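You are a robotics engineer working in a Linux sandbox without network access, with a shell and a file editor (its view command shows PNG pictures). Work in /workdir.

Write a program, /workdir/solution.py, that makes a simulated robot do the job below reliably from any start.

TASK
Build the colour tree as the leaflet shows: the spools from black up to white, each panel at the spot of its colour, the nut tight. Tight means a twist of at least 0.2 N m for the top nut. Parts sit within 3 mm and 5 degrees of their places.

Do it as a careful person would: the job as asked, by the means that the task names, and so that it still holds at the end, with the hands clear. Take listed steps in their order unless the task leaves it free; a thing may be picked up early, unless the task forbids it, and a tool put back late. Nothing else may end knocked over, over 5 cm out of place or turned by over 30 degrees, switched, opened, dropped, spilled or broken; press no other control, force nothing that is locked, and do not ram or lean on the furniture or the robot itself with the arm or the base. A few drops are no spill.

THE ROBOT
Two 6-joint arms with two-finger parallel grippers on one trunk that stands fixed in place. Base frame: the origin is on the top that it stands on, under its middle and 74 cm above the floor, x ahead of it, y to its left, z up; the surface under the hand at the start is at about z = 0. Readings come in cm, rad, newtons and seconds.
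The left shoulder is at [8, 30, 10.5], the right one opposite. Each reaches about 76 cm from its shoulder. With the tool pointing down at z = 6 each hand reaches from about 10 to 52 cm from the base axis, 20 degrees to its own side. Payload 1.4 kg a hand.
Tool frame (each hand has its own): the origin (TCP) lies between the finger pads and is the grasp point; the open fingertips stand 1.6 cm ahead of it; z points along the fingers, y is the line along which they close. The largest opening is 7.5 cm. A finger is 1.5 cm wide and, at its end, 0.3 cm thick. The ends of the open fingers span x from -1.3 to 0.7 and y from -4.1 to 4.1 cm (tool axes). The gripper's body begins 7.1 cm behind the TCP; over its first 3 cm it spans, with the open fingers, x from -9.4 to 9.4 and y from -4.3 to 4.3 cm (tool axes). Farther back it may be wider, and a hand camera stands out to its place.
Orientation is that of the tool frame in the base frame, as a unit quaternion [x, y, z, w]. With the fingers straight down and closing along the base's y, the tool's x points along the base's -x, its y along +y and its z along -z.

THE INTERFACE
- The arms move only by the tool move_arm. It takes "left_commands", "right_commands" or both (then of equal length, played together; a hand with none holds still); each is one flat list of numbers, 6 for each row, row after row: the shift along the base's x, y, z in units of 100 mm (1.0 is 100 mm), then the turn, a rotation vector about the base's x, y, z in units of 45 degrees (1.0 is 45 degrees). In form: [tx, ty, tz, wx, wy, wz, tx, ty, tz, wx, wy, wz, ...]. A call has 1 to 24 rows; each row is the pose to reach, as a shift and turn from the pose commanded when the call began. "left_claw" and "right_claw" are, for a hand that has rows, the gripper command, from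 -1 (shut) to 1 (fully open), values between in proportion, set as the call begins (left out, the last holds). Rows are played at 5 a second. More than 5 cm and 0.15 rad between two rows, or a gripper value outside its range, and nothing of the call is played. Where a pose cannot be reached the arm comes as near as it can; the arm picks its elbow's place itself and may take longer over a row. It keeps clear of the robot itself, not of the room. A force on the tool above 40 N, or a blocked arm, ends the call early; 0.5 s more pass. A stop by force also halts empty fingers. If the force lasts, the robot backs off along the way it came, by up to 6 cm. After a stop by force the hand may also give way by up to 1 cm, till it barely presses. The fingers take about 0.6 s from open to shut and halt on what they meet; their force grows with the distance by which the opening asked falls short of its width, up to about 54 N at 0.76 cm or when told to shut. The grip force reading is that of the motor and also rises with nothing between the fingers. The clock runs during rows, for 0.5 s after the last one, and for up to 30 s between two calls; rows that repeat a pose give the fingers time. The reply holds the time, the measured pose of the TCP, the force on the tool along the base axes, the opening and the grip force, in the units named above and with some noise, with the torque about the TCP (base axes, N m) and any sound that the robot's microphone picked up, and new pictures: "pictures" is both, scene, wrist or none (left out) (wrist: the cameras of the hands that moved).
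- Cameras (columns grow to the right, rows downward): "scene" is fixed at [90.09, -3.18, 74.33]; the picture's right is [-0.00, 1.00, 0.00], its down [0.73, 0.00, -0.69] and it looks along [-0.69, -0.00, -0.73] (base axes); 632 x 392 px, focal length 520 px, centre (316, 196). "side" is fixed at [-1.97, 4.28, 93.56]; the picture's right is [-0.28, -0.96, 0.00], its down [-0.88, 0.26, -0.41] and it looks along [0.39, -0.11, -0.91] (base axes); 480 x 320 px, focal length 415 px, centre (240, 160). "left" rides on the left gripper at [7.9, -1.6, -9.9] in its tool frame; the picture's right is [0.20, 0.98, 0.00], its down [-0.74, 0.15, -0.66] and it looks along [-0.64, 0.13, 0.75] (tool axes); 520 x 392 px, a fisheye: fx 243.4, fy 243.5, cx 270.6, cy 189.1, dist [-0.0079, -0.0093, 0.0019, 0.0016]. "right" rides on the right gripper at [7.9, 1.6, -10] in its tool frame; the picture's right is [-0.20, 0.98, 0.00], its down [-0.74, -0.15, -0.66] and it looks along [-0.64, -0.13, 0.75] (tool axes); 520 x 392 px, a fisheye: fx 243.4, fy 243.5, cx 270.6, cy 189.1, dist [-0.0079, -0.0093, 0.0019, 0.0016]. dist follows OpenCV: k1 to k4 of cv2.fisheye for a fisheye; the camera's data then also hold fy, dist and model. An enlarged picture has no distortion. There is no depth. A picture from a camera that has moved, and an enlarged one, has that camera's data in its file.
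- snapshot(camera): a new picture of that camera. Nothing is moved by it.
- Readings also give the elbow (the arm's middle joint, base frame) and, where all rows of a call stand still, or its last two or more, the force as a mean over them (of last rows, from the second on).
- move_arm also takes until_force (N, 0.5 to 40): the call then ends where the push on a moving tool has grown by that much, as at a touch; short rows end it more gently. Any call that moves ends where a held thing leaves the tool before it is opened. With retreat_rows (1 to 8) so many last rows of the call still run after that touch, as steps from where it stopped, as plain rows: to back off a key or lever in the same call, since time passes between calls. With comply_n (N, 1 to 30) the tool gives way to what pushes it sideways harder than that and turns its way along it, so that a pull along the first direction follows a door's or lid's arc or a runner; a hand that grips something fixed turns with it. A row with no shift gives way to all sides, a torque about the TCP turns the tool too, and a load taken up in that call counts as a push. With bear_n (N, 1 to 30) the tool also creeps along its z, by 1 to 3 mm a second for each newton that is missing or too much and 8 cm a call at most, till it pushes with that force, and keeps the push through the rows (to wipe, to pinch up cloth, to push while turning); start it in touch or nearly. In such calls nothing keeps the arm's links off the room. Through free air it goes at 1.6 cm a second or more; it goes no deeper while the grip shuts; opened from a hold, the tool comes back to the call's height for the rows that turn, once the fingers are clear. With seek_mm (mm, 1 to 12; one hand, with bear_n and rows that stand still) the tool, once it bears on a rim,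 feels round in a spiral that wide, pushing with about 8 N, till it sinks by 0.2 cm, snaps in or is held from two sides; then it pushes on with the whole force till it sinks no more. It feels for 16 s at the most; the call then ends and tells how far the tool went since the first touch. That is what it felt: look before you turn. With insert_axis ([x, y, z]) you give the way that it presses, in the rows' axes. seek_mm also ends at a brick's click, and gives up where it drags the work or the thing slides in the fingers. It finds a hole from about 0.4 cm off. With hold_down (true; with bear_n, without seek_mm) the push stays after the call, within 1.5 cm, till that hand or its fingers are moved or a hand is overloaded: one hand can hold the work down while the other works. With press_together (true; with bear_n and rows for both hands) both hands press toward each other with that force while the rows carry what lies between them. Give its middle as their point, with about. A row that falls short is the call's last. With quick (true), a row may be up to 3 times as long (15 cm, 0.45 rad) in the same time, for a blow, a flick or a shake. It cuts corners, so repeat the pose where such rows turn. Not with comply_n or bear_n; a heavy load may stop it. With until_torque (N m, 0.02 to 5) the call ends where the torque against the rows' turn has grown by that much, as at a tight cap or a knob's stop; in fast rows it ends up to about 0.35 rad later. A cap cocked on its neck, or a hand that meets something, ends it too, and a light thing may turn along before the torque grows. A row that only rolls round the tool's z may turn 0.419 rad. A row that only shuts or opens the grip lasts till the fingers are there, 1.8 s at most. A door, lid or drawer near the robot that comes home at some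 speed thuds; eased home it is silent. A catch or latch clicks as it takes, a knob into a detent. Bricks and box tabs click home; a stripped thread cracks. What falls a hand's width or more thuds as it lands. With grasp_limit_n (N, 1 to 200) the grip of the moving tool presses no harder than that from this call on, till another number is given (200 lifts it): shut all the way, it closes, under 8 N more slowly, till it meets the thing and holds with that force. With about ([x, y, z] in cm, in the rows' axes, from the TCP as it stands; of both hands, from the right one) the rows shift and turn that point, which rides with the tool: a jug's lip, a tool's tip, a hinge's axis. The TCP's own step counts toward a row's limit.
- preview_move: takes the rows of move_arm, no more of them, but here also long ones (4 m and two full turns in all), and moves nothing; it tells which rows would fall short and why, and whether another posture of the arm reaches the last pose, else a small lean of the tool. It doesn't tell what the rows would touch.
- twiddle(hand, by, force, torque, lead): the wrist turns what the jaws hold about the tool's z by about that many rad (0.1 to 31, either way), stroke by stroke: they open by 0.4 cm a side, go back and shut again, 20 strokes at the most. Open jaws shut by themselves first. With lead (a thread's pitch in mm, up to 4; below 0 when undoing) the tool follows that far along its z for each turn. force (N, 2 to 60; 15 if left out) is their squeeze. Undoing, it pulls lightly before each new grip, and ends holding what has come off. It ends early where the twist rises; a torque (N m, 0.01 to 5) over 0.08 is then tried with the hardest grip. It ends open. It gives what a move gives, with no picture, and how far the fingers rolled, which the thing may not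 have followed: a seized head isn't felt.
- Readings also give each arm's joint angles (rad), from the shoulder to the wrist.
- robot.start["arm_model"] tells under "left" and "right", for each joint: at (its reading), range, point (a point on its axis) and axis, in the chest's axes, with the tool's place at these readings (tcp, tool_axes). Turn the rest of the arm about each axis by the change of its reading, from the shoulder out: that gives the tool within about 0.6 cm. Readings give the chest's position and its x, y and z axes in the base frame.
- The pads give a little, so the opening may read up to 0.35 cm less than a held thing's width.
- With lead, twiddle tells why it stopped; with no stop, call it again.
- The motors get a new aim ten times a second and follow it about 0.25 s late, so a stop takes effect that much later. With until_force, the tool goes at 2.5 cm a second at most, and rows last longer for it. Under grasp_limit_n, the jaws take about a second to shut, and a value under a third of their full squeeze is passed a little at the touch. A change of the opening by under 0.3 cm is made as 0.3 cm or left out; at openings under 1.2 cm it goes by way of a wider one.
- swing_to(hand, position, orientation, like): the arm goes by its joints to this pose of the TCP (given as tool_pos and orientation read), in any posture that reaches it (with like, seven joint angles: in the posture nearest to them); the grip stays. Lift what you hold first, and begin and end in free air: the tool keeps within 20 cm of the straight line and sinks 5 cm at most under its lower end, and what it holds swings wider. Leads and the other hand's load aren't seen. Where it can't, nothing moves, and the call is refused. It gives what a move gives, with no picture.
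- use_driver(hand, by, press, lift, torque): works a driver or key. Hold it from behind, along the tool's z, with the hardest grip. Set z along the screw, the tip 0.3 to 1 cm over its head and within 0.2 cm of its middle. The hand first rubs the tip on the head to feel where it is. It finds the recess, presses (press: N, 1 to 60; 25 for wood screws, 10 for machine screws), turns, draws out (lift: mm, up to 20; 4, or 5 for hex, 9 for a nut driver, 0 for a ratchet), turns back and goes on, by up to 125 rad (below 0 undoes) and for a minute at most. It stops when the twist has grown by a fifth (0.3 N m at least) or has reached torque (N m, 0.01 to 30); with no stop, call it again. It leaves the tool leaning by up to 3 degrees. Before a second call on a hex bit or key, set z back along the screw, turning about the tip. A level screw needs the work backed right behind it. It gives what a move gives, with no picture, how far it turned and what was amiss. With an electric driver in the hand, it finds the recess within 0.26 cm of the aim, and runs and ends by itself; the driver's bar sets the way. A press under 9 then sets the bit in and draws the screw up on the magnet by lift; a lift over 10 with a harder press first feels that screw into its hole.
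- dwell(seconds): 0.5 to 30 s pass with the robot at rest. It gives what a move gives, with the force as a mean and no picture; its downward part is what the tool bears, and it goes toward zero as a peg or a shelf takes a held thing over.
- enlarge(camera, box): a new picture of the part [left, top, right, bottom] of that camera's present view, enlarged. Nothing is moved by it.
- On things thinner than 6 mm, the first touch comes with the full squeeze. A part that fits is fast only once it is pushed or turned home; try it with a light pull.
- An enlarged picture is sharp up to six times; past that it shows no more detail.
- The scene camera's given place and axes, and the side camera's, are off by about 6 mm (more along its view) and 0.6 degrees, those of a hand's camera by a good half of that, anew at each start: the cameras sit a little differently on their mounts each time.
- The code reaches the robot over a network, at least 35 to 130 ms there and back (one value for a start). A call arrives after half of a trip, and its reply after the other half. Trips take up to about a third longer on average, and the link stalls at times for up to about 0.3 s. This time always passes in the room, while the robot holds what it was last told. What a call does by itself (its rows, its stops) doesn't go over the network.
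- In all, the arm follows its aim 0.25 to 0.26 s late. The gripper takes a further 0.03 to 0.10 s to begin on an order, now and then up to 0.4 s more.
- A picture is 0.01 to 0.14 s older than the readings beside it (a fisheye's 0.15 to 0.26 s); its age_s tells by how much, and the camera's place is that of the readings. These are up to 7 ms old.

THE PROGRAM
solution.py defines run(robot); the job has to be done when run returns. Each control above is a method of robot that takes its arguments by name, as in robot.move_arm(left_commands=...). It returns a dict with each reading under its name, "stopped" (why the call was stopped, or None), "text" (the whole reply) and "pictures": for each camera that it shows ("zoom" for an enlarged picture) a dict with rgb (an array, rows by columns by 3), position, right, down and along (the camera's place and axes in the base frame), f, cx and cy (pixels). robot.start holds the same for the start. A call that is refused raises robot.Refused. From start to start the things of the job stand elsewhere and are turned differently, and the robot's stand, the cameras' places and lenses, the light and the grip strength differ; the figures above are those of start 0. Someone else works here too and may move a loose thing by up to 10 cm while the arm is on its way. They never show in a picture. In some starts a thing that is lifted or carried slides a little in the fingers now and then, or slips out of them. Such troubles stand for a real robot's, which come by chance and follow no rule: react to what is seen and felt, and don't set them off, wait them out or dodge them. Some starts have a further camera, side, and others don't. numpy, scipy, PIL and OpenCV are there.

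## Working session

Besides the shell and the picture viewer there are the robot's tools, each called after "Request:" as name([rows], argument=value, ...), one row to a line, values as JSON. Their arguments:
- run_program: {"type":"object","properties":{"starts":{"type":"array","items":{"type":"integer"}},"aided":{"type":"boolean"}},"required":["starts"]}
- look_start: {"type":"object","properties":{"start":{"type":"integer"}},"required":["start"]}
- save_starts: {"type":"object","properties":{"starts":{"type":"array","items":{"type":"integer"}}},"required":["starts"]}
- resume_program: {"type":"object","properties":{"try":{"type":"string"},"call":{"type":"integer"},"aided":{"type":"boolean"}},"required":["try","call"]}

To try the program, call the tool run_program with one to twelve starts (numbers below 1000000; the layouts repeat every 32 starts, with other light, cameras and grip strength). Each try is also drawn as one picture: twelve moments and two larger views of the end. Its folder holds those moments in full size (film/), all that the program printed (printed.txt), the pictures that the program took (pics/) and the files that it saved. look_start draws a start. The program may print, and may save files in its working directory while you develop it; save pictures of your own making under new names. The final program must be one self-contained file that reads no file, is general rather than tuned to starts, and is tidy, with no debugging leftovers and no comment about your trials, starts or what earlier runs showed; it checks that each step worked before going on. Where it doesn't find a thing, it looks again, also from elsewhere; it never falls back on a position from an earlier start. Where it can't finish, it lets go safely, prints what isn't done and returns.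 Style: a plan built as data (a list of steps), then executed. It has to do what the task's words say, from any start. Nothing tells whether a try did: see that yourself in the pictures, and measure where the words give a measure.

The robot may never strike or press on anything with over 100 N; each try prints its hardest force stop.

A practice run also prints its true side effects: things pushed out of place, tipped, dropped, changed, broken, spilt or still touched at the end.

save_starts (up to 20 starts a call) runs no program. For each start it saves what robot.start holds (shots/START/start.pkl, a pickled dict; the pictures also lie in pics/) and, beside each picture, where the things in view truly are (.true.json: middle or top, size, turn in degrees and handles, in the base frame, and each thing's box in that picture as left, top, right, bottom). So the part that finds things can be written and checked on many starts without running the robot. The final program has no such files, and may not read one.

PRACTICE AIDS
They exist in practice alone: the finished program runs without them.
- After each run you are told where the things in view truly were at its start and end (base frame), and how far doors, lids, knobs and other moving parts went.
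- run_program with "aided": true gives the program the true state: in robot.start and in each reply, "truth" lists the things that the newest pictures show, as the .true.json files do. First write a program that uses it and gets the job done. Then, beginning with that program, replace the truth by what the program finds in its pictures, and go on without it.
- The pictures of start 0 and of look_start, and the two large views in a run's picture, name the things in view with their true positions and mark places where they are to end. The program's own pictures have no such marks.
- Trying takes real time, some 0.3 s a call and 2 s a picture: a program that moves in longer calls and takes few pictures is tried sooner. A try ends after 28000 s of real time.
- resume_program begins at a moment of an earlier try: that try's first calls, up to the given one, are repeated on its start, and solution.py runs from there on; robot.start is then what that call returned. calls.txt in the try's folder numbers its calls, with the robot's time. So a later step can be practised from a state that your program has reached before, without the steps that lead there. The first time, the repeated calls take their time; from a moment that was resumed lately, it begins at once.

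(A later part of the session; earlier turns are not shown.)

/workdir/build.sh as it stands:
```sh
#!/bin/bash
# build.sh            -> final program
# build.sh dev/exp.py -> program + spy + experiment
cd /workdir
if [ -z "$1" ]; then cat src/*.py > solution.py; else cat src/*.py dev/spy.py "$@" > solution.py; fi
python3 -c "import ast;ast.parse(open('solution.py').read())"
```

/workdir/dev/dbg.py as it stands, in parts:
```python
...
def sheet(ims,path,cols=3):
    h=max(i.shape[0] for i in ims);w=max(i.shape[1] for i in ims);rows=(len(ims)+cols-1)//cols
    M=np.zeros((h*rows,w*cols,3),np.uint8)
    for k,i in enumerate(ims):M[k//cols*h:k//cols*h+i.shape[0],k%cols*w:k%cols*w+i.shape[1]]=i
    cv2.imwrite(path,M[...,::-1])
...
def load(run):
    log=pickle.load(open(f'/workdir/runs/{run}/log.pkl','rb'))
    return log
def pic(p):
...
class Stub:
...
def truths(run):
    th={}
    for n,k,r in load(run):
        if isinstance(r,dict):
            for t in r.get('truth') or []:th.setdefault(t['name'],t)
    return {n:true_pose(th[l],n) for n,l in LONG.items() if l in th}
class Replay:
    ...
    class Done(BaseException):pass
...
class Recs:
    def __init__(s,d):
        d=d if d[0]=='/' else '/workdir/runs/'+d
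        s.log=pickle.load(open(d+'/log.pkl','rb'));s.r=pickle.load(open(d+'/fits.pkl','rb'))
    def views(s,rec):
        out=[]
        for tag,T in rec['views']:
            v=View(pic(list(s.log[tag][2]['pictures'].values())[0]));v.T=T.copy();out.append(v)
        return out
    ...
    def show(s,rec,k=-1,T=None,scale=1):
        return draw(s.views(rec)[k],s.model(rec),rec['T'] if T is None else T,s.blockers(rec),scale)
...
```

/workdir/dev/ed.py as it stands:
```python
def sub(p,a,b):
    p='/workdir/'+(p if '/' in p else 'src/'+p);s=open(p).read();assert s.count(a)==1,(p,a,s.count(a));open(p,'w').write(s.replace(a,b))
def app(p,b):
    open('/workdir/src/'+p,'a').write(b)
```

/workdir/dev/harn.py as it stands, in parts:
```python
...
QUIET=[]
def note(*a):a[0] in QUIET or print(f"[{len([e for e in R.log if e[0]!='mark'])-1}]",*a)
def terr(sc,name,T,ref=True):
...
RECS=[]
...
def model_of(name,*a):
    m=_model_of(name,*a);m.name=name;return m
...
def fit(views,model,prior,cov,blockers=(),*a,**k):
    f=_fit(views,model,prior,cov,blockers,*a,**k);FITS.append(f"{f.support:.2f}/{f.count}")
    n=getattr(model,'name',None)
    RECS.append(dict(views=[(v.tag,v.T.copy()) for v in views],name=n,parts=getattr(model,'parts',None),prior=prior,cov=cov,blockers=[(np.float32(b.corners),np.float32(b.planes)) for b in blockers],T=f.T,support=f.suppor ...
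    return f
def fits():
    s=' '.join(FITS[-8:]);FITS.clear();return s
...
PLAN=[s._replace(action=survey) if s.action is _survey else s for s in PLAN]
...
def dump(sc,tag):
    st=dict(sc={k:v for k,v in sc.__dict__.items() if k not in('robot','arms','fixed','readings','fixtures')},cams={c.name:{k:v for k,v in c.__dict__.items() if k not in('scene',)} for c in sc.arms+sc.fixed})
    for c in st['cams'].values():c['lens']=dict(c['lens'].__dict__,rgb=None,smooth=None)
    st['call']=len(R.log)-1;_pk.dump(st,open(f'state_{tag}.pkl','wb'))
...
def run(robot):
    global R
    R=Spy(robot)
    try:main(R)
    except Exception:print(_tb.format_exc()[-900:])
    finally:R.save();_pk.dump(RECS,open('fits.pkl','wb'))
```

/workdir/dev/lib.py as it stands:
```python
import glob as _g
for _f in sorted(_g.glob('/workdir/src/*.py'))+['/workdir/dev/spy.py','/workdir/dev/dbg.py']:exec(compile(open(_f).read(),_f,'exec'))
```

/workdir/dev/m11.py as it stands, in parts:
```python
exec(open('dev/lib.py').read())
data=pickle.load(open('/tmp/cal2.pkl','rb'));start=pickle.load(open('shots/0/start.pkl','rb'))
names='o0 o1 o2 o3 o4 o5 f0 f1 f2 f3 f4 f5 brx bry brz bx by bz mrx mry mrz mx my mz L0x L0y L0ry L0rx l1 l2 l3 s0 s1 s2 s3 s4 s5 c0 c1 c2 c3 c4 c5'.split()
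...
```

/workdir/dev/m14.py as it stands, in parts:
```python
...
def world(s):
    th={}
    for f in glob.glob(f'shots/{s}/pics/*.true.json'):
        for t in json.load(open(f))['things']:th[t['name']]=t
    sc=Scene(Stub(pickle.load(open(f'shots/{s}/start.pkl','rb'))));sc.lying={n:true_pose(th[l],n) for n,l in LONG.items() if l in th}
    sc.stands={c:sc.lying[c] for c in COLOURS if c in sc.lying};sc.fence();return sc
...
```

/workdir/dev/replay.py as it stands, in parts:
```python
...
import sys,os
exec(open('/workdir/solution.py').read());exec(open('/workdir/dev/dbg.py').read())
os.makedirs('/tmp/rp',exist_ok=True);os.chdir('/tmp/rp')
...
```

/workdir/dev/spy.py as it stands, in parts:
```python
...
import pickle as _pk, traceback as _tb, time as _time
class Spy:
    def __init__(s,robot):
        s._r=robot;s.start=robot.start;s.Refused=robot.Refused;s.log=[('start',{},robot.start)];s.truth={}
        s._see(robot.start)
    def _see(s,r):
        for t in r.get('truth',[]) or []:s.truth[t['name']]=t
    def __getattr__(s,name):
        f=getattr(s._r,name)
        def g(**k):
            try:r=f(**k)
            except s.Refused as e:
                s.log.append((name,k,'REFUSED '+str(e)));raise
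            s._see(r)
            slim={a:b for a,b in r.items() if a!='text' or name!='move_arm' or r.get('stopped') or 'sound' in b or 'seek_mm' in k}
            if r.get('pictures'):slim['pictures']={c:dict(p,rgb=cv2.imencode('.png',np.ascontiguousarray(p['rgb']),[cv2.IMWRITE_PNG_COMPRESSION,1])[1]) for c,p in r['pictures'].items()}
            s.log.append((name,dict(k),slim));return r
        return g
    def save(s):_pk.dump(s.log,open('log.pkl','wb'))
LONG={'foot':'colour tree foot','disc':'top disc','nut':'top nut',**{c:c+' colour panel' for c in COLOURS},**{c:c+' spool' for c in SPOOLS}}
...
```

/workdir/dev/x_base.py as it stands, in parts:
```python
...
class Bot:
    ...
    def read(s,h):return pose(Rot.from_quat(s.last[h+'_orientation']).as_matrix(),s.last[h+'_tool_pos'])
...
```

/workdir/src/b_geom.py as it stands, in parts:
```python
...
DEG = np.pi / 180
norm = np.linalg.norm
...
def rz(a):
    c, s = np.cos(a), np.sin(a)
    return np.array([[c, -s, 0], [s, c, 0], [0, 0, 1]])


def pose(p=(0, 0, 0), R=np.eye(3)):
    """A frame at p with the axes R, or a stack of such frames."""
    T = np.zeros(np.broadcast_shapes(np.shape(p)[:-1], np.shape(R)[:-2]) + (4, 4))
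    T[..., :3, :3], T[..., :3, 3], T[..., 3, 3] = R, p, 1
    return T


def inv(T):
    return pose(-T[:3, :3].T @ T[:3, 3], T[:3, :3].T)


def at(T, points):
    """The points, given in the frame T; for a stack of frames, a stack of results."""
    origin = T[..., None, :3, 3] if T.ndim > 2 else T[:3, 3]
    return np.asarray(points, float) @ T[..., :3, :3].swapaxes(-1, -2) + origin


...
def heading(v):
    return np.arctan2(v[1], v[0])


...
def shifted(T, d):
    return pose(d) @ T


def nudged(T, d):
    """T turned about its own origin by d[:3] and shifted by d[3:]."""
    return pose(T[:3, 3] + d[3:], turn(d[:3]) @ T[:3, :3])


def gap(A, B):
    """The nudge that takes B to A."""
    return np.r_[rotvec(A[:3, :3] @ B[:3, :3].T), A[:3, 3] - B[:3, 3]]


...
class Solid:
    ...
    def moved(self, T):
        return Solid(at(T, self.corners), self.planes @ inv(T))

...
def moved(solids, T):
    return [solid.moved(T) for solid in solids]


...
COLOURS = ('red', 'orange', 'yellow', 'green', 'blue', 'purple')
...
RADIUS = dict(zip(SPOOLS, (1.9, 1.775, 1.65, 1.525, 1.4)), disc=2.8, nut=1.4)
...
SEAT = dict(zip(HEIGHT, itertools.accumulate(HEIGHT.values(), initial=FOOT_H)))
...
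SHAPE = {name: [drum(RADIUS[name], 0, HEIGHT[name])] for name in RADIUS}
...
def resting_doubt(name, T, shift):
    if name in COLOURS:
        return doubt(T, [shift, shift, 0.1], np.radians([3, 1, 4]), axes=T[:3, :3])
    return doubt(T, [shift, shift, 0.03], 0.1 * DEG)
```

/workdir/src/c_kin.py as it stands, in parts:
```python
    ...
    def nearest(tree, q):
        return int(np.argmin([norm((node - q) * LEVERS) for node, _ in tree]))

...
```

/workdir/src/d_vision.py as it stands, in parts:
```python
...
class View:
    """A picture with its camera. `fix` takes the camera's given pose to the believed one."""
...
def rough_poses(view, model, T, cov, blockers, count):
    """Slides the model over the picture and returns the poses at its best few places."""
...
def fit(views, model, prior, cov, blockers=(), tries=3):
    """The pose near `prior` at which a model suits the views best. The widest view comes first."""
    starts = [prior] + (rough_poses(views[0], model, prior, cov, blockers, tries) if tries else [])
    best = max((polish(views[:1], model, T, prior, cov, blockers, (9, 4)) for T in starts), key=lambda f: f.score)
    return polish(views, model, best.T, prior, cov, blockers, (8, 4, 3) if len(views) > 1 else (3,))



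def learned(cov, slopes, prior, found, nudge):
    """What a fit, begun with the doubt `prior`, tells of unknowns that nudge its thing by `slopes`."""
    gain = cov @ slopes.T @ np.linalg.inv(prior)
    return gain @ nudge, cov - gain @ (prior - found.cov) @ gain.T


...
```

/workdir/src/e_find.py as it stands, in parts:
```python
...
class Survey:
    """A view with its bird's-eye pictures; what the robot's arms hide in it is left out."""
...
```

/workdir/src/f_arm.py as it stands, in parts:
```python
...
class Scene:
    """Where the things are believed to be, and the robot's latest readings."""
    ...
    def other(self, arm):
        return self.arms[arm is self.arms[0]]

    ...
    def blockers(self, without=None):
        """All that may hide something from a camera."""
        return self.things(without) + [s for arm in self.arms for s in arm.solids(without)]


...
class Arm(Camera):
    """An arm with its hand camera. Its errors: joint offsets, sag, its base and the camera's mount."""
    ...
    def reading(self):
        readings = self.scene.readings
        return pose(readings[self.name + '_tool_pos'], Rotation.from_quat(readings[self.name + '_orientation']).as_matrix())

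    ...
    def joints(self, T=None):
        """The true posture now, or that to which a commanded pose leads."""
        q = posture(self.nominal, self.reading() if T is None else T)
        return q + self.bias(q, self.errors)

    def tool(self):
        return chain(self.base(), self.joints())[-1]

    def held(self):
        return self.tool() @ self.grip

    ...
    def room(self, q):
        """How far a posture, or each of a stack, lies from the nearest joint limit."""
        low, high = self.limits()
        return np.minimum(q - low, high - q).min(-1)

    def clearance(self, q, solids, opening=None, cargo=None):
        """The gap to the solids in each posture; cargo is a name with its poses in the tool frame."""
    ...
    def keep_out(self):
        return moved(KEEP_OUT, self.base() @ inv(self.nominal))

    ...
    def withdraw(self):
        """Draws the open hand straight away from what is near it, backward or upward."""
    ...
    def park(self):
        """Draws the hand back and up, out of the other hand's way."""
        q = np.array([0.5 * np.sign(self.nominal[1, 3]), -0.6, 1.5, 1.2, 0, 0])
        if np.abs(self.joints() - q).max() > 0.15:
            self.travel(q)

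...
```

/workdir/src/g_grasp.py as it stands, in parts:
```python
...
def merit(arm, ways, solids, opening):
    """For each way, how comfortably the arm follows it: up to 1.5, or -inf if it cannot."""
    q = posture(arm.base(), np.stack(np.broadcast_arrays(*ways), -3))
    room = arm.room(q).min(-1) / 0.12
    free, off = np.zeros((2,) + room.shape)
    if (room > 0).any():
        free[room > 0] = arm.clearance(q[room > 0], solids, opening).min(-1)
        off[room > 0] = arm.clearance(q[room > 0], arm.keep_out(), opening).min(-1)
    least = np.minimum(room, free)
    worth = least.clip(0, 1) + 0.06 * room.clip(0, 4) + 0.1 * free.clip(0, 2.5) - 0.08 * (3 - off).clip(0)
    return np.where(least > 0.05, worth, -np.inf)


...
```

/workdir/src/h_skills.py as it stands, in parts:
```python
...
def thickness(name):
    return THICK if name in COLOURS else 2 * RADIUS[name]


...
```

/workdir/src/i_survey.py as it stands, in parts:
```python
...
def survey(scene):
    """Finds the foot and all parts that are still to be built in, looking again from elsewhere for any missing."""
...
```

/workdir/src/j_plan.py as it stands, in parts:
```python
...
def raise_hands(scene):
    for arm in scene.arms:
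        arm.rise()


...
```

Request:
run_program(starts=[40], aided=true)

```text
start 40: the program ran to its end; ended at 107 s after 83 calls; force stops 0; side effects: none; picture: runs/030_start40/film.png
truly, at the start (base frame, cm): colour tree foot middle [36.7, -28.3, 8.2], turned -16.0 degrees; black spool middle [14.6, -37.7, 1.2], turned -70.0 degrees; dark grey spool middle [15.8, -20.6, 1.2], turned 68.0 degrees; middle grey spool middle [17.3, -48.2, 1.2], turned 26.0 degrees; light grey spool middle [25.0, -47.3, 1.2], turned -30.0 degrees; white spool middle [9.8, -16.9, 1.2], turned 2.0 degrees; red colour panel middle [41.5, -57.1, 7.4], turned 52.0 degrees; orange colour panel middle [36.9, -4.9, 7.4], turned -38.0 degrees; yellow colour panel middle [46.4, -60.9, 7.4], turned 52.0 degrees; green colour panel middle [36.7, -53.2, 7.4], turned 52.0 degrees; blue colour panel middle [33.0, -9.7, 7.4], turned -38.0 degrees; purple colour panel middle [40.7, 0.0, 7.4], turned -38.0 degrees; top disc middle [15.9, -3.2, 0.4], turned -115.0 degrees; top nut middle [17.5, -57.3, 0.9], turned -43.0 degrees; slotted stand middle [41.0, -58.2, 1.1], turned 52.0 degrees; slotted stand middle [35.7, -4.3, 1.1], turned -38.0 degrees
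truly, at the end (base frame, cm): colour tree foot middle [36.7, -28.3, 8.2], turned -16.0 degrees; black spool middle [14.6, -37.7, 1.2], turned -70.0 degrees; dark grey spool middle [15.8, -20.6, 1.2], turned 68.0 degrees; middle grey spool middle [17.3, -48.2, 1.2], turned 26.0 degrees; light grey spool middle [25.0, -47.3, 1.2], turned -30.0 degrees; white spool middle [9.8, -16.9, 1.2], turned 2.0 degrees; red colour panel middle [41.5, -57.1, 7.4], turned 52.0 degrees; orange colour panel middle [36.9, -4.9, 7.4], turned -38.0 degrees; yellow colour panel middle [46.4, -60.9, 7.4], turned 52.0 degrees; green colour panel middle [36.7, -53.2, 7.4], turned 52.0 degrees; blue colour panel middle [33.0, -9.7, 7.4], turned -38.0 degrees; purple colour panel middle [40.7, 0.0, 7.4], turned -38.0 degrees; top disc middle [15.9, -3.2, 0.4], turned -115.0 degrees; top nut middle [17.5, -57.3, 0.9], turned -43.0 degrees; slotted stand middle [41.0, -58.2, 1.1], turned 52.0 degrees
[0] > raise the hands
[2] > find the parts
[83] survey foot [ 0.  -0.2] -0.7 red 0.4/0 ora 0.2/-0 yel 0.3/0 gre 0.6/-0 blu 0.1/-0 pur 0.1/1 bla 0.3 dar 0.1 mid 0.4 lig 0.2 whi 0.0 dis 0.2 nut 0.7 base [[-0.6, 0.3], [-1.0, 0.2]] t 107
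The colour tree is built.
['si0.92/319', 'sc0.96/348', 'le0.90/692', 'le0.89/648', 'le0.88/674', 'le0.92/656', 'ri0.90/692', 'ri0.93/642', 'ri0.88/606', 'ri0.89/524'] 39
```

```bash
cd /workdir && ./build.sh dev/harn.py
```

```text
(no output)
```

Request:
run_program(starts=[33], aided=true)

```text
start 33: the program ran to its end; ended at 367 s after 407 calls; force stops 0; side effects: ct yellow is still touched; picture: runs/031_start33/film.png
truly, at the start (base frame, cm): colour tree foot middle [38.1, 9.5, 8.2], turned -97.0 degrees; black spool middle [18.6, -7.7, 1.2], turned 62.0 degrees; dark grey spool middle [27.2, 24.8, 1.2], turned 29.0 degrees; middle grey spool middle [24.3, -0.8, 1.2], turned 31.0 degrees; light grey spool middle [22.6, 6.6, 1.2], turned 121.0 degrees; white spool middle [38.0, 26.3, 1.2], turned -59.0 degrees; red colour panel middle [44.3, -11.8, 7.4], turned 12.0 degrees; orange colour panel middle [45.2, 40.0, 7.4], turned 6.0 degrees; yellow colour panel middle [45.6, -17.8, 7.4], turned 12.0 degrees; green colour panel middle [43.0, -5.7, 7.4], turned 12.0 degrees; blue colour panel middle [45.9, 33.8, 7.4], turned 6.0 degrees; purple colour panel middle [44.5, 46.1, 7.4], turned 6.0 degrees; top disc middle [21.3, 14.3, 0.4], turned 77.0 degrees; top nut middle [21.5, -17.4, 0.9], turned 34.0 degrees; slotted stand middle [43.2, -12.2, 1.1], turned 12.0 degrees; slotted stand middle [44.0, 39.6, 1.1], turned 6.0 degrees
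truly, at the end (base frame, cm): colour tree foot middle [38.1, 9.5, 8.2], turned -97.0 degrees; black spool middle [38.1, 9.5, 3.8], turned 84.0 degrees; dark grey spool middle [38.2, 9.5, 6.2], turned 71.0 degrees; middle grey spool middle [38.1, 9.5, 8.6], turned 59.0 degrees; light grey spool middle [38.2, 9.6, 11.0], turned 99.0 degrees; white spool middle [38.1, 9.5, 13.4], turned -156.0 degrees; red colour panel middle [45.8, -11.8, 7.3], turned -3.0 degrees; orange colour panel middle [45.2, 40.0, 7.4], turned 6.0 degrees; yellow colour panel middle [45.7, -18.4, 10.7], turned -1.0 degrees; green colour panel middle [46.1, -5.6, 7.3], turned -3.0 degrees; blue colour panel middle [45.9, 33.8, 7.4], turned 6.0 degrees; purple colour panel middle [44.5, 46.1, 7.4], turned 6.0 degrees; top disc middle [21.3, 14.3, 0.4], turned 77.0 degrees; top nut middle [21.5, -17.4, 0.9], turned 34.0 degrees; slotted stand middle [44.5, -12.2, 1.1], turned -3.0 degrees; paint pot middle [68.0, -38.0, 5.0], turned -108.0 degrees
 ] err[-0.45 -0.19 -0.02] tilt 0.6/0
[220]   w 0.68/280 2 [-0.2   0.25 18.33] [0.4] Fz 0
[229]   w 0.67/317 2 [-0.29 -0.18 16.72] [1.2] Fz 2
[237]   w 0.68/303 2 [ 0.03  0.08 16.83] [0.8] Fz 1
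[245]   w 0.66/340 2 [-0.01 -0.03 15.55] [1.1] Fz 1
[258]  confirm 0.72/769 0.66/340 0.83/752 0.74/279 [-0.01 -0.05  0.03] [0.  0.1 0. ]
[258] > put the light grey spool on the rod
[264]  loc r 0.66/178 [-0.  -0.2 -0. ] err[-0.44 -0.2  -0.04] tilt 0.0/0
[271]  loc r 0.47/166 [-0.1 -0.1  0.2] err[-0.71 -0.38  0.14] tilt 4.3/1
[282]   w 0.61/271 3 [-0.54 -0.01 18.27] [3.6] Fz 1
[294]   w 0.58/310 3 [ 0.18 -0.17 16.48] [1.2] Fz 2
[305]   w 0.59/286 3 [-0.01  0.07 16.86] [1.] Fz 2
[313]   w 0.59/302 2 [-0.01  0.07 16.65] [0.9] Fz 2
[321]   w 0.59/328 2 [ 0.1  -0.   15.45] [1.2] Fz 2
[336]  confirm 0.76/640 0.62/312 0.87/690 0.82/219 0.84/685 0.75/270 [0.03 0.02 0.03] [-0.   0.2  0. ]
[336] > put the white spool on the rod
[342]  loc l 0.68/174 [-0.1 -0.2 -0. ] err[-0.49 -0.36 -0.01] tilt 0.1/0
[349]  loc l 0.61/164 [0.  0.1 0. ] err[-0.44 -0.15  0.02] tilt 0.3/0
[357]   w 0.65/265 2 [-0.16  0.27 18.29] [0.3] Fz 0
[366]   w 0.64/300 2 [-0.19 -0.08 16.81] [0.9] Fz 2
[374]   w 0.64/305 2 [-0.01  0.   16.67] [0.6] Fz 2
[382]   w 0.63/328 2 [-0.02 -0.04 15.54] [0.8] Fz 1
[393]  confirm 0.74/582 0.61/316 0.85/550 0.72/255 [ 0.06 -0.01  0.03] [-0.   0.1  0. ]
[393] > put the yellow panel in its slot
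[399]  loc r 0.42/203 [-0.8 -0.5 -0. ] err[-1.27 -0.74 -0.09] tilt 1.8/2 yaw -12.7
[405]  empty True 0.71/22 cant -0.1
[407]  loc r 0.77/171 [0.6 0.2 0.1] err[-0.6  -0.06  0.15] tilt 0.6/2 yaw -0.6
ine 2034, in run
    try:main(R)
        ~~~~^^^
  File "solution.py", line 2020, in main
    def main(r):_run(r)
                ~~~~^^^
  File "solution.py", line 1902, in run
    if not carry_out(scene, step):
           ~~~~~~~~~^^^^^^^^^^^^^
  File "solution.py", line 2011, in carry_out
    return _carry(sc,step)
  File "solution.py", line 1886, in carry_out
    step.action(scene, step.part)
    ~~~~~~~~~~~^^^^^^^^^^^^^^^^^^
  File "solution.py", line 1824, in plug_in
    if slot_merit(arm, colour, inv(arm.grip)) > 0:
       ~~~~~~~~~~^^^^^^^^^^^^^^^^^^^^^^^^^^^^
  File "solution.py", line 1323, in slot_merit
    return merit(arm, ways, obstacles(arm, colour) + [TABLE], PANEL_RELEASE)
  File "solution.py", line 1281, in merit
    free[room > 0] = arm.clearance(q[room > 0], solids, opening).min(-1)
    ~~~~^^^^^^^^^^
TypeError: 'numpy.float64' object does not support item assignment
```

```bash
cd /workdir && export OMP_NUM_THREADS=1 OPENBLAS_NUM_THREADS=1 && head -5 runs/031_start33/printed.txt && cat > /tmp/t.py <<'E'
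exec(open('dev/lib.py').read())
R=Recs('031_start33');ims=[]
for rec in R.r:
    if rec['name']=='yellow':
        print(rec['call'],len(rec['views']),round(rec['support'],2),round(heading(rec['prior'][:3,0])/DEG),round(heading(rec['T'][:3,0])/DEG),rec['T'][:3,3],rec['truth'] and rec['truth']['yaw'])
        if rec['call']==399:ims+=[R.show(rec,0),R.show(rec,1),R.show(rec,1,rec['prior'])]
sheet(ims,'/tmp/a.png')
E
python3 /tmp/t.py
```

```text
[0] > raise the hands
[2] > find the parts
[85] survey foot [-0.5 -0.1] 0.2 red 0.2/-1 ora 0.4/0 yel 0.5/-11 gre 0.3/-1 blu 0.8/-1 pur 0.5/0 bla 0.1 dar 0.1 mid 0.4 lig 0.1 whi 0.2 dis 0.3 nut 0.2 base [[-0.6, 0.0], [-0.6, -0.4]] t 109
[85] > put the black spool on the rod
[90]  loc l 0.73/200 [ 0.1  0.2 -0.2] err[-0.41 -0.07 -0.17] tilt 0.1/0
85 1 0.43 0 1 [ 43.02 -18.11   0.6 ] 12.0
85 1 0.46 1 1 [ 43.01 -18.11   0.59] 12.0
85 1 0.46 1 1 [ 43.01 -18.13   0.59] 12.0
85 1 0.32 1 1 [ 43.35 -18.04   0.73] 12.0
85 1 0.17 1 1 [ 43.04 -18.36   0.55] 12.0
85 1 0.36 180 -179 [ 44.38 -18.09   0.77] 12.0
85 1 0.4 180 -179 [ 44.17 -18.12   0.85] 12.0
85 1 0.41 -179 -179 [ 43.97 -18.15   0.79] 12.0
85 1 0.31 -178 -178 [ 44.23 -18.13   0.64] 12.0
85 1 0.28 -178 -179 [ 44.78 -18.65   0.84] 12.0
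85 1 0.07 -128 -130 [ 19.83 -22.77   0.7 ] 12.0
85 1 0.13 -128 -129 [ 20.15 -19.51   0.3 ] 12.0
85 1 0.08 -128 -125 [ 20.04 -23.18   0.64] 12.0
85 1 0.2 -128 -128 [ 20.26 -21.49   1.45] 12.0
85 1 0.19 -128 -127 [ 20.27 -21.56   1.44] 12.0
85 1 0.16 38 37 [ 17.22 -25.53   0.87] 12.0
85 1 0.11 38 36 [ 17.16 -25.62   0.78] 12.0
85 1 0.14 38 40 [ 17.48 -25.58   0.91] 12.0
85 1 0.15 38 39 [ 17.26 -25.39   0.95] 12.0
85 1 0.05 38 38 [ 16.74 -26.04   0.61] 12.0
85 1 0.43 1 1 [ 43.03 -18.11   0.63] 12.0
85 1 0.47 1 1 [ 43.   -18.11   0.6 ] 12.0
85 1 0.46 1 1 [ 42.99 -18.13   0.59] 12.0
85 1 0.33 1 1 [ 43.22 -18.11   0.78] 12.0
85 1 0.17 1 1 [ 43.02 -18.35   0.56] 12.0
399 2 0.42 1 -1 [ 42.24 -18.7    0.58] 12.0
407 2 0.77 -1 -2 [ 43.03 -18.41   4.12] -1.0
```

View /tmp/a.png

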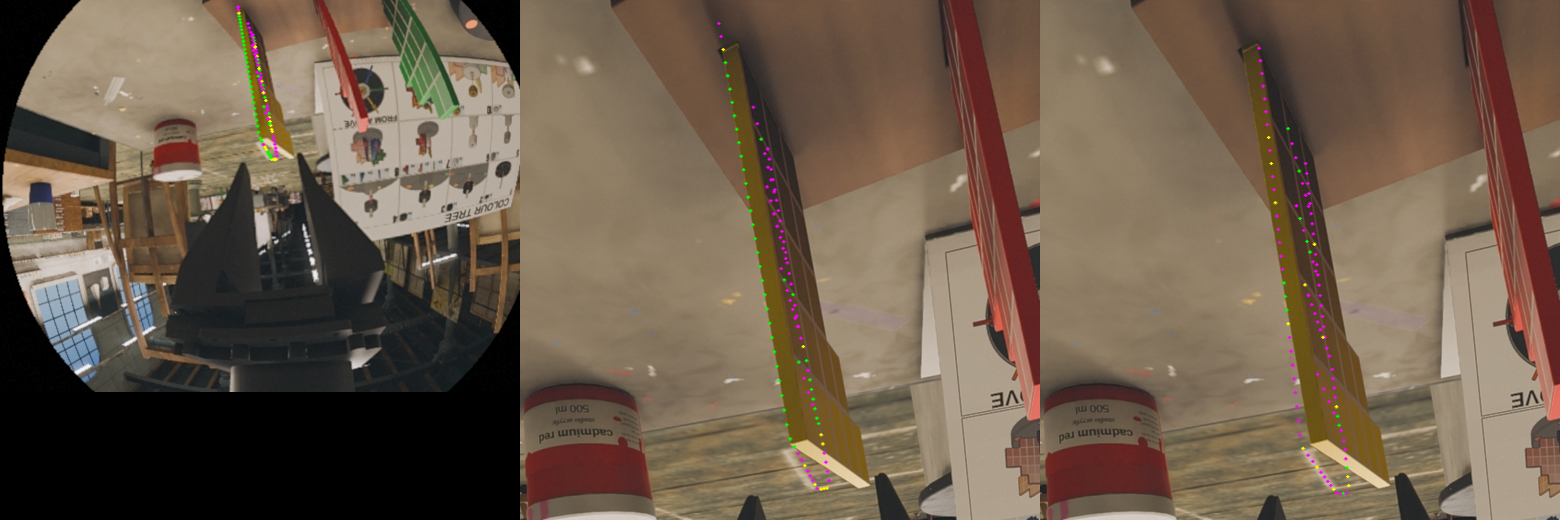

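```bash
cd /workdir && export OMP_NUM_THREADS=1 OPENBLAS_NUM_THREADS=1 && cat dev/m23.py && cat > /tmp/t.py <<'E'
exec(open('dev/lib.py').read())
R=Recs('031_start33')
for rec in R.r:
    if rec['name']=='yellow' and rec['call']==399:
        V=R.views(rec);B=R.blockers(rec)
        for a in (-16,-8,0,8,16):
            t=time.time();P=rec['prior']@pose((2,0,0),rz(a*DEG))@pose((-2,0,0))
            f=fit(V,model_of('yellow'),P,rec['cov'],B);print(a,round(heading(f.T[:3,0])/DEG,1),f.T[:3,3],round(f.support,2),f.count,round(f.score),round(time.time()-t,2))
E
python3 /tmp/t.py
```

```text
exec(open('dev/lib.py').read())
def examine(album, name, T, blockers, n=5):
    cov = resting_doubt(name, T, 0.6)
    i, j = np.rint((T[:2, 3] - PLACES[0, 0]) / GRID).astype(int)
    z = HEIGHT.get(name, 8.1)
    def worth(s):
        return s.level(z)[1][i, j] * min(s.view.f[0] / norm(s.view.eye - T[:3, 3]), 20) * (1 - hidden(corners(name, T), s.view.eye, blockers).mean())
    met=count=0;sup=[]
    for s in sorted(album, key=worth)[::-1][:n]:
        if worth(s)<=0:break
        prior = cov + doubt(T, 0.35, 0.5 * DEG, s.view.eye)
        f = fit([s.view], model_of(name), T, prior, blockers, tries=1)
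        met+=f.support*f.count;count+=f.count;sup.append(f.support)
        if f.support > 0.4 and f.count > 20:
            step, cov = learned(cov, np.eye(6), prior, f, gap(f.T, T));T = nudged(T, step)
    return met/(count+20),T,sup
subsets=dict(all=lambda c,k:True,noz=lambda c,k:k in('whole','calib','scan'),hands=lambda c,k:k in('calib','scan','scanzoom'),nos=lambda c,k:c!='side')
if __name__=='__main__':
 for s in (0,2,5,6,8,10,13,15):
    W,alb=pickle.load(open(f'/tmp/alb{s}.pkl','rb'));t=time.time()
    sv=[Survey(View(p,fix),arms) for c,k,p,fix,arms in alb if subsets[sys.argv[2]](c,k)];o=[]
    bl=moved(SHAPE['foot'],W['foot'])
    if 'round' in sys.argv:bl+=[x for c in COLOURS for x in moved(SHAPE[c]+STAND,W[c])]
    for n in (RADIUS if 'round' in sys.argv else COLOURS):
        pk=sweep(sv,round_template(n)) if n in RADIUS else sweep(sv,standing_template(n),48,4);R=[]
        for sc,T in pk:
            if n in COLOURS:T=shifted(T,.6*Z)
            sup,T,_=examine(sv,n,T,bl);g=gap(T,W[n])
            d=norm(at(T,[2,0,6.75])-at(W[n],[2,0,6.75])) if n in COLOURS else norm(g[3:])
            good=d<1.2 and (n in RADIUS or abs(g[2])<.3);other=n in RADIUS and min(norm(T[:2,3]-W[m][:2,3]) for m in RADIUS)<1.5
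            R.append((good,other,sc,sup,d,g[2]/DEG))
        a=max([r for r in R if r[0]],key=lambda r:r[3],default=(0,)*6);b=max([r for r in R if not r[0] and not r[1]],key=lambda r:r[2]+r[3],default=(0,)*6);c=max([r for r in R if not r[0] and r[1]],key=lambda r:r[2]+r[3],default=(0,)*6)
        o.append(f"{n[:3]} {a[2]*100:.0f}+{a[3]*100:.0f}/{b[2]*100:.0f}+{b[3]*100:.0f}"+(f" {a[4]:.1f} {a[5]:.0f}" if n in COLOURS else f"/{c[2]*100:.0f}+{c[3]*100:.0f} {a[4]:.1f}"))
    print(s,'|'.join(o).replace('0.','.'),round(time.time()-t))
-16 -9.4 [ 42.7  -18.86   0.52] 0.37 204 68 0.09
-8 -4.9 [ 42.67 -18.91   0.5 ] 0.53 200 102 0.09
0 -0.7 [ 42.24 -18.7    0.58] 0.42 203 81 0.09
8 11.9 [ 43.31 -18.48   0.56] 0.7 212 145 0.1
16 12.0 [ 43.31 -18.48   0.56] 0.7 212 143 0.11
```

```bash
cd /workdir && export OMP_NUM_THREADS=1 OPENBLAS_NUM_THREADS=1 && python3 - <<'E'
exec(open('dev/ed.py').read())
sub('d_vision.py',"""    starts = [prior] + (rough_poses(views[0], model, prior, cov, blockers, tries) if tries else [])
""","""    yaw = np.sqrt(cov[2, 2])
    guesses = [nudged(prior, k * cov[2] / yaw) for k in ((0, -1, 1, -2, 2) if yaw > 5 * DEG else (0,))]
    starts = [T for guess in guesses for T in [guess, *rough_poses(views[0], model, guess, cov, blockers, tries)]]
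""")
sub('d_vision.py',"""(3,))



def learned""","""(3,))


def learned""")
sub('b_geom.py',"np.radians([3, 1, 4])","np.radians([3, 1, 7])")
sub('g_grasp.py',"""    room = arm.room(q).min(-1) / 0.12
    free, off = np.zeros((2,) + room.shape)
""","""    room = arm.room(q).min(-1) / 0.12
    free, off = np.zeros(room.shape), np.zeros(room.shape)
""")
E
cat > dev/m24.py <<'E'
exec(open('dev/lib.py').read())
def rep(sc,W):
    o=[]
    for n in (*COLOURS,*RADIUS):
        if n not in sc.lying:o.append(n[:3]+' MISSING');continue
        c=(2,0,6.75) if n in COLOURS else (0,0,0);o.append(f"{n[:3]} {norm(at(sc.lying[n],c)-at(W[n],c)):.1f}"+(f"/{gap(sc.lying[n],W[n])[2]/DEG:.0f}" if n in COLOURS else ''))
    return ' '.join(o)
for s in sys.argv[1:]:
    t=time.time()
    if '_' in s:
        W=truths(s);r=Replay(s);sc=Scene(r)
        _fp=find_parts;got=[]
        def find_parts(scene,surveys,names):got.append(surveys);raise r.Done()
        try:raise_hands(sc);survey(sc)
        except r.Done as e:print(e)
        find_parts=_fp;sv=got[0];A=sc.lying['foot']@inv(W['foot']);W={n:A@T for n,T in W.items()}
    else:
        W,alb=pickle.load(open(f'/tmp/alb{s}.pkl','rb'));sv=[Survey(View(p,fix),arms) for c,k,p,fix,arms in alb]
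        sc=Scene(Stub(pickle.load(open(f'shots/0/start.pkl','rb'))));sc.lying={'foot':W['foot']}
    find_parts(sc,sv,[*COLOURS,*RADIUS]);print(s,rep(sc,W),round(time.time()-t))
E
python3 dev/m24.py 031_start33 0 2 5 6 > /tmp/o1 2>&1 & python3 dev/m24.py 030_start40 8 10 13 15 > /tmp/o2 2>&1; wait; cat /tmp/o1 /tmp/o2
```

```text
031_start33 red 0.2/-1 ora 0.4/0 yel 0.2/-0 gre 0.3/-1 blu 0.8/-1 pur 0.5/0 bla 0.1 dar 0.1 mid 0.4 lig 0.1 whi 0.2 dis 0.3 nut 0.2 58
0 red 0.2/-0 ora 0.4/-0 yel 0.2/-0 gre 0.3/1 blu 0.5/-0 pur 0.5/-1 bla 0.2 dar 0.3 mid 0.2 lig 0.3 whi 0.4 dis 0.4 nut 0.4 49
2 red 0.6/0 ora 0.1/1 yel 0.6/1 gre 0.3/1 blu 0.5/1 pur 0.3/1 bla 0.4 dar 0.1 mid 0.4 lig 0.2 whi 0.2 dis 0.3 nut 0.5 38
5 red 0.2/0 ora 0.9/1 yel 0.3/-0 gre 0.2/0 blu 0.4/0 pur 0.7/0 bla 0.1 dar 0.4 mid 0.0 lig 0.1 whi 0.2 dis 0.5 nut 0.3 47
6 red 0.8/0 ora 0.3/0 yel 1.0/1 gre 0.8/1 blu 0.5/1 pur 0.2/0 bla 0.1 dar 0.2 mid 0.5 lig 0.1 whi 0.2 dis 0.2 nut 0.5 54

030_start40 red 0.4/0 ora 0.2/-0 yel 0.3/0 gre 0.6/-0 blu 0.1/-0 pur 0.1/1 bla 0.3 dar 0.1 mid 0.4 lig 0.2 whi 0.0 dis 0.2 nut 0.7 56
8 red 0.3/0 ora 0.2/0 yel 0.6/-0 gre 0.2/-0 blu 0.4/-0 pur 0.2/0 bla 0.0 dar 0.2 mid 0.2 lig 0.1 whi 0.1 dis 0.1 nut 0.5 52
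10 red 0.1/-0 ora 0.3/0 yel 0.2/0 gre 0.2/0 blu 0.2/0 pur 0.5/0 bla 0.1 dar 0.1 mid 0.0 lig 0.1 whi 0.1 dis 0.2 nut 0.2 48
13 red 0.5/1 ora 0.2/0 yel 0.4/1 gre 0.3/1 blu 0.4/1 pur 0.2/0 bla 0.2 dar 0.2 mid 0.3 lig 0.1 whi 0.1 dis 0.2 nut 0.4 41
15 red 0.3/1 ora 0.4/0 yel 0.2/0 gre 0.3/1 blu 0.7/1 pur 0.5/-1 bla 0.1 dar 0.1 mid 0.1 lig 0.1 whi 0.0 dis 0.1 nut 0.2 50
```

```bash
cd /workdir && export OMP_NUM_THREADS=1 OPENBLAS_NUM_THREADS=1 && python3 - <<'E'
exec(open('dev/ed.py').read())
sub('dev/spy.py',"""s.log=[('start',{},robot.start)];s.truth={}""","""s.log=Stream('log.pkl');s.log.append(('start',{},robot.start));s.truth={}""")
sub('dev/spy.py',"class Spy:","""class Stream:
    def __init__(s,p):s.p=p;s.f=None;s.n=0
    def append(s,e):
        s.f=s.f or open(s.p,'wb');_pk.dump(e,s.f);s.f.flush();s.n+=1
    def __len__(s):return s.n
class Spy:""")
sub('dev/spy.py',"def save(s):_pk.dump(s.log,open('log.pkl','wb'))","def save(s):pass")
sub('dev/harn.py',"""def note(*a):a[0] in QUIET or print(f"[{len([e for e in R.log if e[0]!='mark'])-1}]",*a)""","""_print=print
def note(*a):
    with open('notes.txt','a') as f:_print(f"[{len(R.log)-1}]",*a,file=f)
def print(*a):note(*a);_print(f"[{len(R.log)-1}]",*a)""")
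sub('dev/harn.py',"RECS=[]","RECS=Stream('fits.pkl')")
sub('dev/harn.py',"""    except Exception:print(_tb.format_exc()[-900:])
    finally:R.save();_pk.dump(RECS,open('fits.pkl','wb'))""","""    except Exception:note(_tb.format_exc());_print(_tb.format_exc()[-300:])
    note('cpu',round(_time.process_time()))""")
sub('dev/dbg.py',"""    log=pickle.load(open(f'/workdir/runs/{run}/log.pkl','rb'))
    return log""","""    return unstream(f'/workdir/runs/{run}/log.pkl')
def unstream(p):
    o=[]
    with open(p,'rb') as f:
        try:
            while 1:o.append(pickle.load(f))
        except (EOFError,pickle.UnpicklingError):pass
    return o[0] if isinstance(o[0],list) else o""")
sub('dev/dbg.py',"s.log=pickle.load(open(d+'/log.pkl','rb'));s.r=pickle.load(open(d+'/fits.pkl','rb'))","s.log=unstream(d+'/log.pkl');s.r=unstream(d+'/fits.pkl')")
E
cat > dev/dry.py <<'E'
# kinematic dry run of the whole plan on saved layouts; vision is mocked by belief
_n=__name__;__name__='x'
exec(open('/workdir/dev/m14.py').read())
Arm.USUAL=np.zeros(24)
class Fake:
    class Refused(Exception):pass
    def __init__(s,start):s.start=start;s.r={k:v for k,v in start.items() if k!='pictures'};s.r['stopped']=None;s.calls=0;s.sc=None;s.nut=16.1;s.rows=0
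    def preview_move(s,**k):return dict(text='')
    def move_arm(s,**k):
        s.calls+=1;s.r=dict(s.r,stopped=None)
        for a in s.sc.arms:
            c=k.get(a.name+'_commands')
            if c is None:continue
            c=np.reshape(c,(-1,6));T0=a.reading();P=[T0]+[nudged(T0,np.r_[r[3:]*45*DEG,r[:3]*10]) for r in c];s.rows+=len(c)
            for A,B in zip(P,P[1:]):
                g=gap(B,A);assert norm(g[3:])<5 and norm(g[:3])<.15,g
            s.r[a.name+'_tool_pos']=P[-1][:3,3].tolist();s.r[a.name+'_orientation']=Rotation.from_matrix(P[-1][:3,:3]).as_quat().tolist()
            cl=k.get(a.name+'_claw')
            if cl is not None:
                w=(cl+1)/2*7.5
                if w<.1:
                    th={**s.sc.lying,**{b.load:b.held() for b in s.sc.arms if b.load}}
                    n=min((n for n in th if n!='foot'),key=lambda n:clearance(P[-1][None,:3,3],0,moved(SHAPE[n],th[n]),20)-(n=='nut')*.3);w=thickness(n)-.1
                s.r[a.name+'_gripper_width']=w
            if 'until_torque' in k:
                s.nut=max(SEAT['nut'],s.nut-.1)
                if s.nut==SEAT['nut']:s.r['stopped']='stopped by torque'
        return s.r
def locate(cam,name,T,own):return T
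def measure(name,T,cov,focus,cams):
    if name=='nut' and 'nut' in cams[0].scene.built:return shifted(T,(cams[0].scene.robot.nut-T[2,3])*Z)
    return T
def slot_is_empty(*a):return True
def survey(sc):
    for a in sc.arms:a.park()
def dry(s):
    sc=world(s);r=sc.robot=Fake(sc.robot.start);r.sc=sc;t=time.time()
    for a in sc.arms:a.errors=np.zeros(24)
    raise_hands(sc);survey(sc);o=[]
    for st in PLAN[2:]:
        if st.part and st.part not in sc.lying and st.part not in COLOURS:o.append(st.part+'?');continue
        c=r.calls
        try:st.action(sc,*[st.part]*bool(st.part));o.append(f"{(st.part or st.title)[:3]} {r.calls-c}")
        except (Trouble,KeyError) as e:
            o.append(f"[{st.part} FAIL {e} {_tb.extract_tb(e.__traceback__)[2:4] and [f.name for f in _tb.extract_tb(e.__traceback__)[2:5]]}]");sc.lying.pop(st.part,None)
            for a in sc.arms:a.load=None;a.withdraw()
    print(s,' '.join(o),'rows',r.rows,'cpu',round(time.time()-t),flush=True)
if _n=='__main__':
    for s in sys.argv[1:]:dry(int(s))
E
python3 dev/dry.py 1 2>&1 | tail -20
```

```text
1 bla 18 dar 18 mid 18 lig 18 whi 17 yel 17 ora 19 red 30 pur 27 blu 39 gre 26 dis 15 nut 15 tig 35 cle 1 rows 2725 cpu 27
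```

```bash
cd /workdir && export OMP_NUM_THREADS=1 OPENBLAS_NUM_THREADS=1 && (python3 dev/dry.py 0 2 3 4 5 6 7 8 > /tmp/o1 2>&1 & python3 dev/dry.py 9 10 11 12 13 14 15 > /tmp/o2 2>&1; wait; cat /tmp/o1 /tmp/o2)
```

```text
0 bla 20 dar 18 mid 17 lig 18 whi 15 yel 37 ora 27 red 27 pur 36 blu 48 gre 19 dis 15 nut 16 tig 36 cle 1 rows 2933 cpu 34
2 bla 19 dar 29 mid 17 lig 17 whi 15 yel 25 ora 40 red 37 pur 19 blu 18 gre 18 dis 16 nut 15 tig 35 cle 1 rows 2740 cpu 14
3 bla 19 dar 20 mid 18 lig 16 whi 16 yel 15 ora 19 red 40 pur 28 blu 27 gre 19 dis 17 nut 14 tig 35 cle 1 rows 2693 cpu 13
4 bla 19 dar 18 mid 17 lig 18 whi 15 yel 42 ora 19 red 29 pur 38 blu 18 gre 19 dis 17 nut 14 tig 35 cle 1 rows 2802 cpu 10
5 bla 19 dar 18 mid 18 lig 16 whi 15 yel 28 ora 40 red 27 pur 19 blu 17 gre 37 dis 17 nut 14 tig 35 cle 1 rows 2784 cpu 16
6 bla 18 dar 19 mid 19 lig 16 whi 17 yel 41 ora 19 red 19 [purple FAIL the right arm has no free path ['take', 'park', 'travel']] blu 28 gre 17 dis 16 nut 16 tig 37 cle 1 rows 2487 cpu 16
7 bla 18 dar 18 mid 18 lig 16 whi 17 yel 27 ora 39 red 48 pur 19 blu 19 gre 28 dis 16 nut 30 tig 35 cle 1 rows 2991 cpu 20
8 bla 18 dar 18 mid 17 lig 16 whi 17 [yellow FAIL no hand can reach it ['choose_panel_pick', 'best_pick']] ora 29 [red FAIL no hand can reach it ['choose_panel_pick', 'best_pick']] pur 48 blu 28 [green FAIL no hand can reach it ['choose_panel_pick', 'best_pick']] dis 19 nut 16 tig 35 cle 1 rows 2233 cpu 7
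9 bla 18 dar 20 mid 17 lig 18 whi 15 yel 26 ora 40 red 17 pur 18 blu 18 gre 37 dis 16 nut 14 tig 36 cle 1 rows 2664 cpu 28
10 bla 19 dar 18 mid 18 lig 18 whi 16 yel 26 ora 38 red 17 pur 18 blu 51 gre 28 dis 17 nut 15 tig 35 cle 1 rows 2948 cpu 17
11 bla 18 dar 19 mid 17 lig 17 whi 17 yel 16 ora 18 red 37 pur 27 blu 40 gre 18 dis 16 nut 16 tig 36 cle 1 rows 2709 cpu 16
12 bla 20 dar 18 mid 19 lig 16 whi 16 yel 49 ora 27 red 27 pur 38 blu 18 gre 39 dis 16 nut 14 tig 35 cle 1 rows 3107 cpu 11
13 bla 18 dar 18 mid 18 lig 16 whi 15 yel 27 ora 41 red 42 [purple FAIL the left arm has no free path ['take', 'go', 'travel']] blu 17 gre 29 dis 18 nut 16 tig 35 cle 1 rows 2735 cpu 15
14 bla 19 dar 20 mid 19 lig 16 whi 17 yel 16 ora 17 red 17 pur 18 blu 26 gre 27 dis 16 nut 16 tig 35 cle 1 rows 2336 cpu 18
15 bla 17 dar 17 mid 18 lig 18 whi 15 yel 25 ora 39 red 18 pur 18 blu 17 gre 18 dis 15 nut 16 tig 35 cle 1 rows 2539 cpu 10
```

```bash
cd /workdir && export OMP_NUM_THREADS=1 OPENBLAS_NUM_THREADS=1 && cat > /tmp/t.py <<'E'
__name__='y'
exec(open('dev/dry.py').read())
_t=Arm.travel
def tr(self,goal,margin=2.5):
    try:_t(self,goal,margin)
    except Trouble:
        q=self.joints();print(self.name,'start',q,nearest(self,q),self.clearance(np.array([q,goal]),self.keep_out()),'\n goal',goal,nearest(self,goal),self.room(q),self.room(goal),self.tool()[:3,3],self.scene.other(self).joints());raise
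Arm.travel=tr
dry(6);dry(13)
E
python3 /tmp/t.py
```

```text
right start [ 1.17  0.    1.86  1.36 -0.25 -1.89] [(0.53, 'red'), (0.73, 'orange'), (1.43, 'foot')] [4.   2.73] 
 goal [-0.5 -0.6  1.5  1.2  0.   0. ] [(3.23, 'fix'), (4.0, 'black'), (4.0, 'blue')] 0.1368688441222614 0.15000000000000002 [16.29 -5.42 10.91] [-0.57  0.06  2.17  0.6   0.97 -0.18]
6 bla 18 dar 19 mid 19 lig 16 whi 17 yel 41 ora 19 red 19 [purple FAIL the right arm has no free path ['take', 'park', 'tr']] blu 28 gre 17 dis 16 nut 16 tig 37 cle 1 rows 2487 cpu 35
left start [ 0.25  0.44  1.53  1.33  0.5  -1.25] [(0.56, 'orange'), (0.86, 'middle grey'), (1.01, 'light grey')] [3.74 3.92] 
 goal [0.7  0.41 1.12 1.28 0.42 0.87] [(2.48, 'purple'), (4.0, 'black'), (4.0, 'blue')] 0.1741395521738811 0.22618564769411886 [41.51 26.96 10.84] [-0.5 -0.6  1.5  1.2  0.   0. ]
13 bla 18 dar 18 mid 18 lig 16 whi 15 yel 27 ora 41 red 42 [purple FAIL the left arm has no free path ['take', 'go', 'tr']] blu 17 gre 29 dis 18 nut 16 tig 35 cle 1 rows 2735 cpu 27
```

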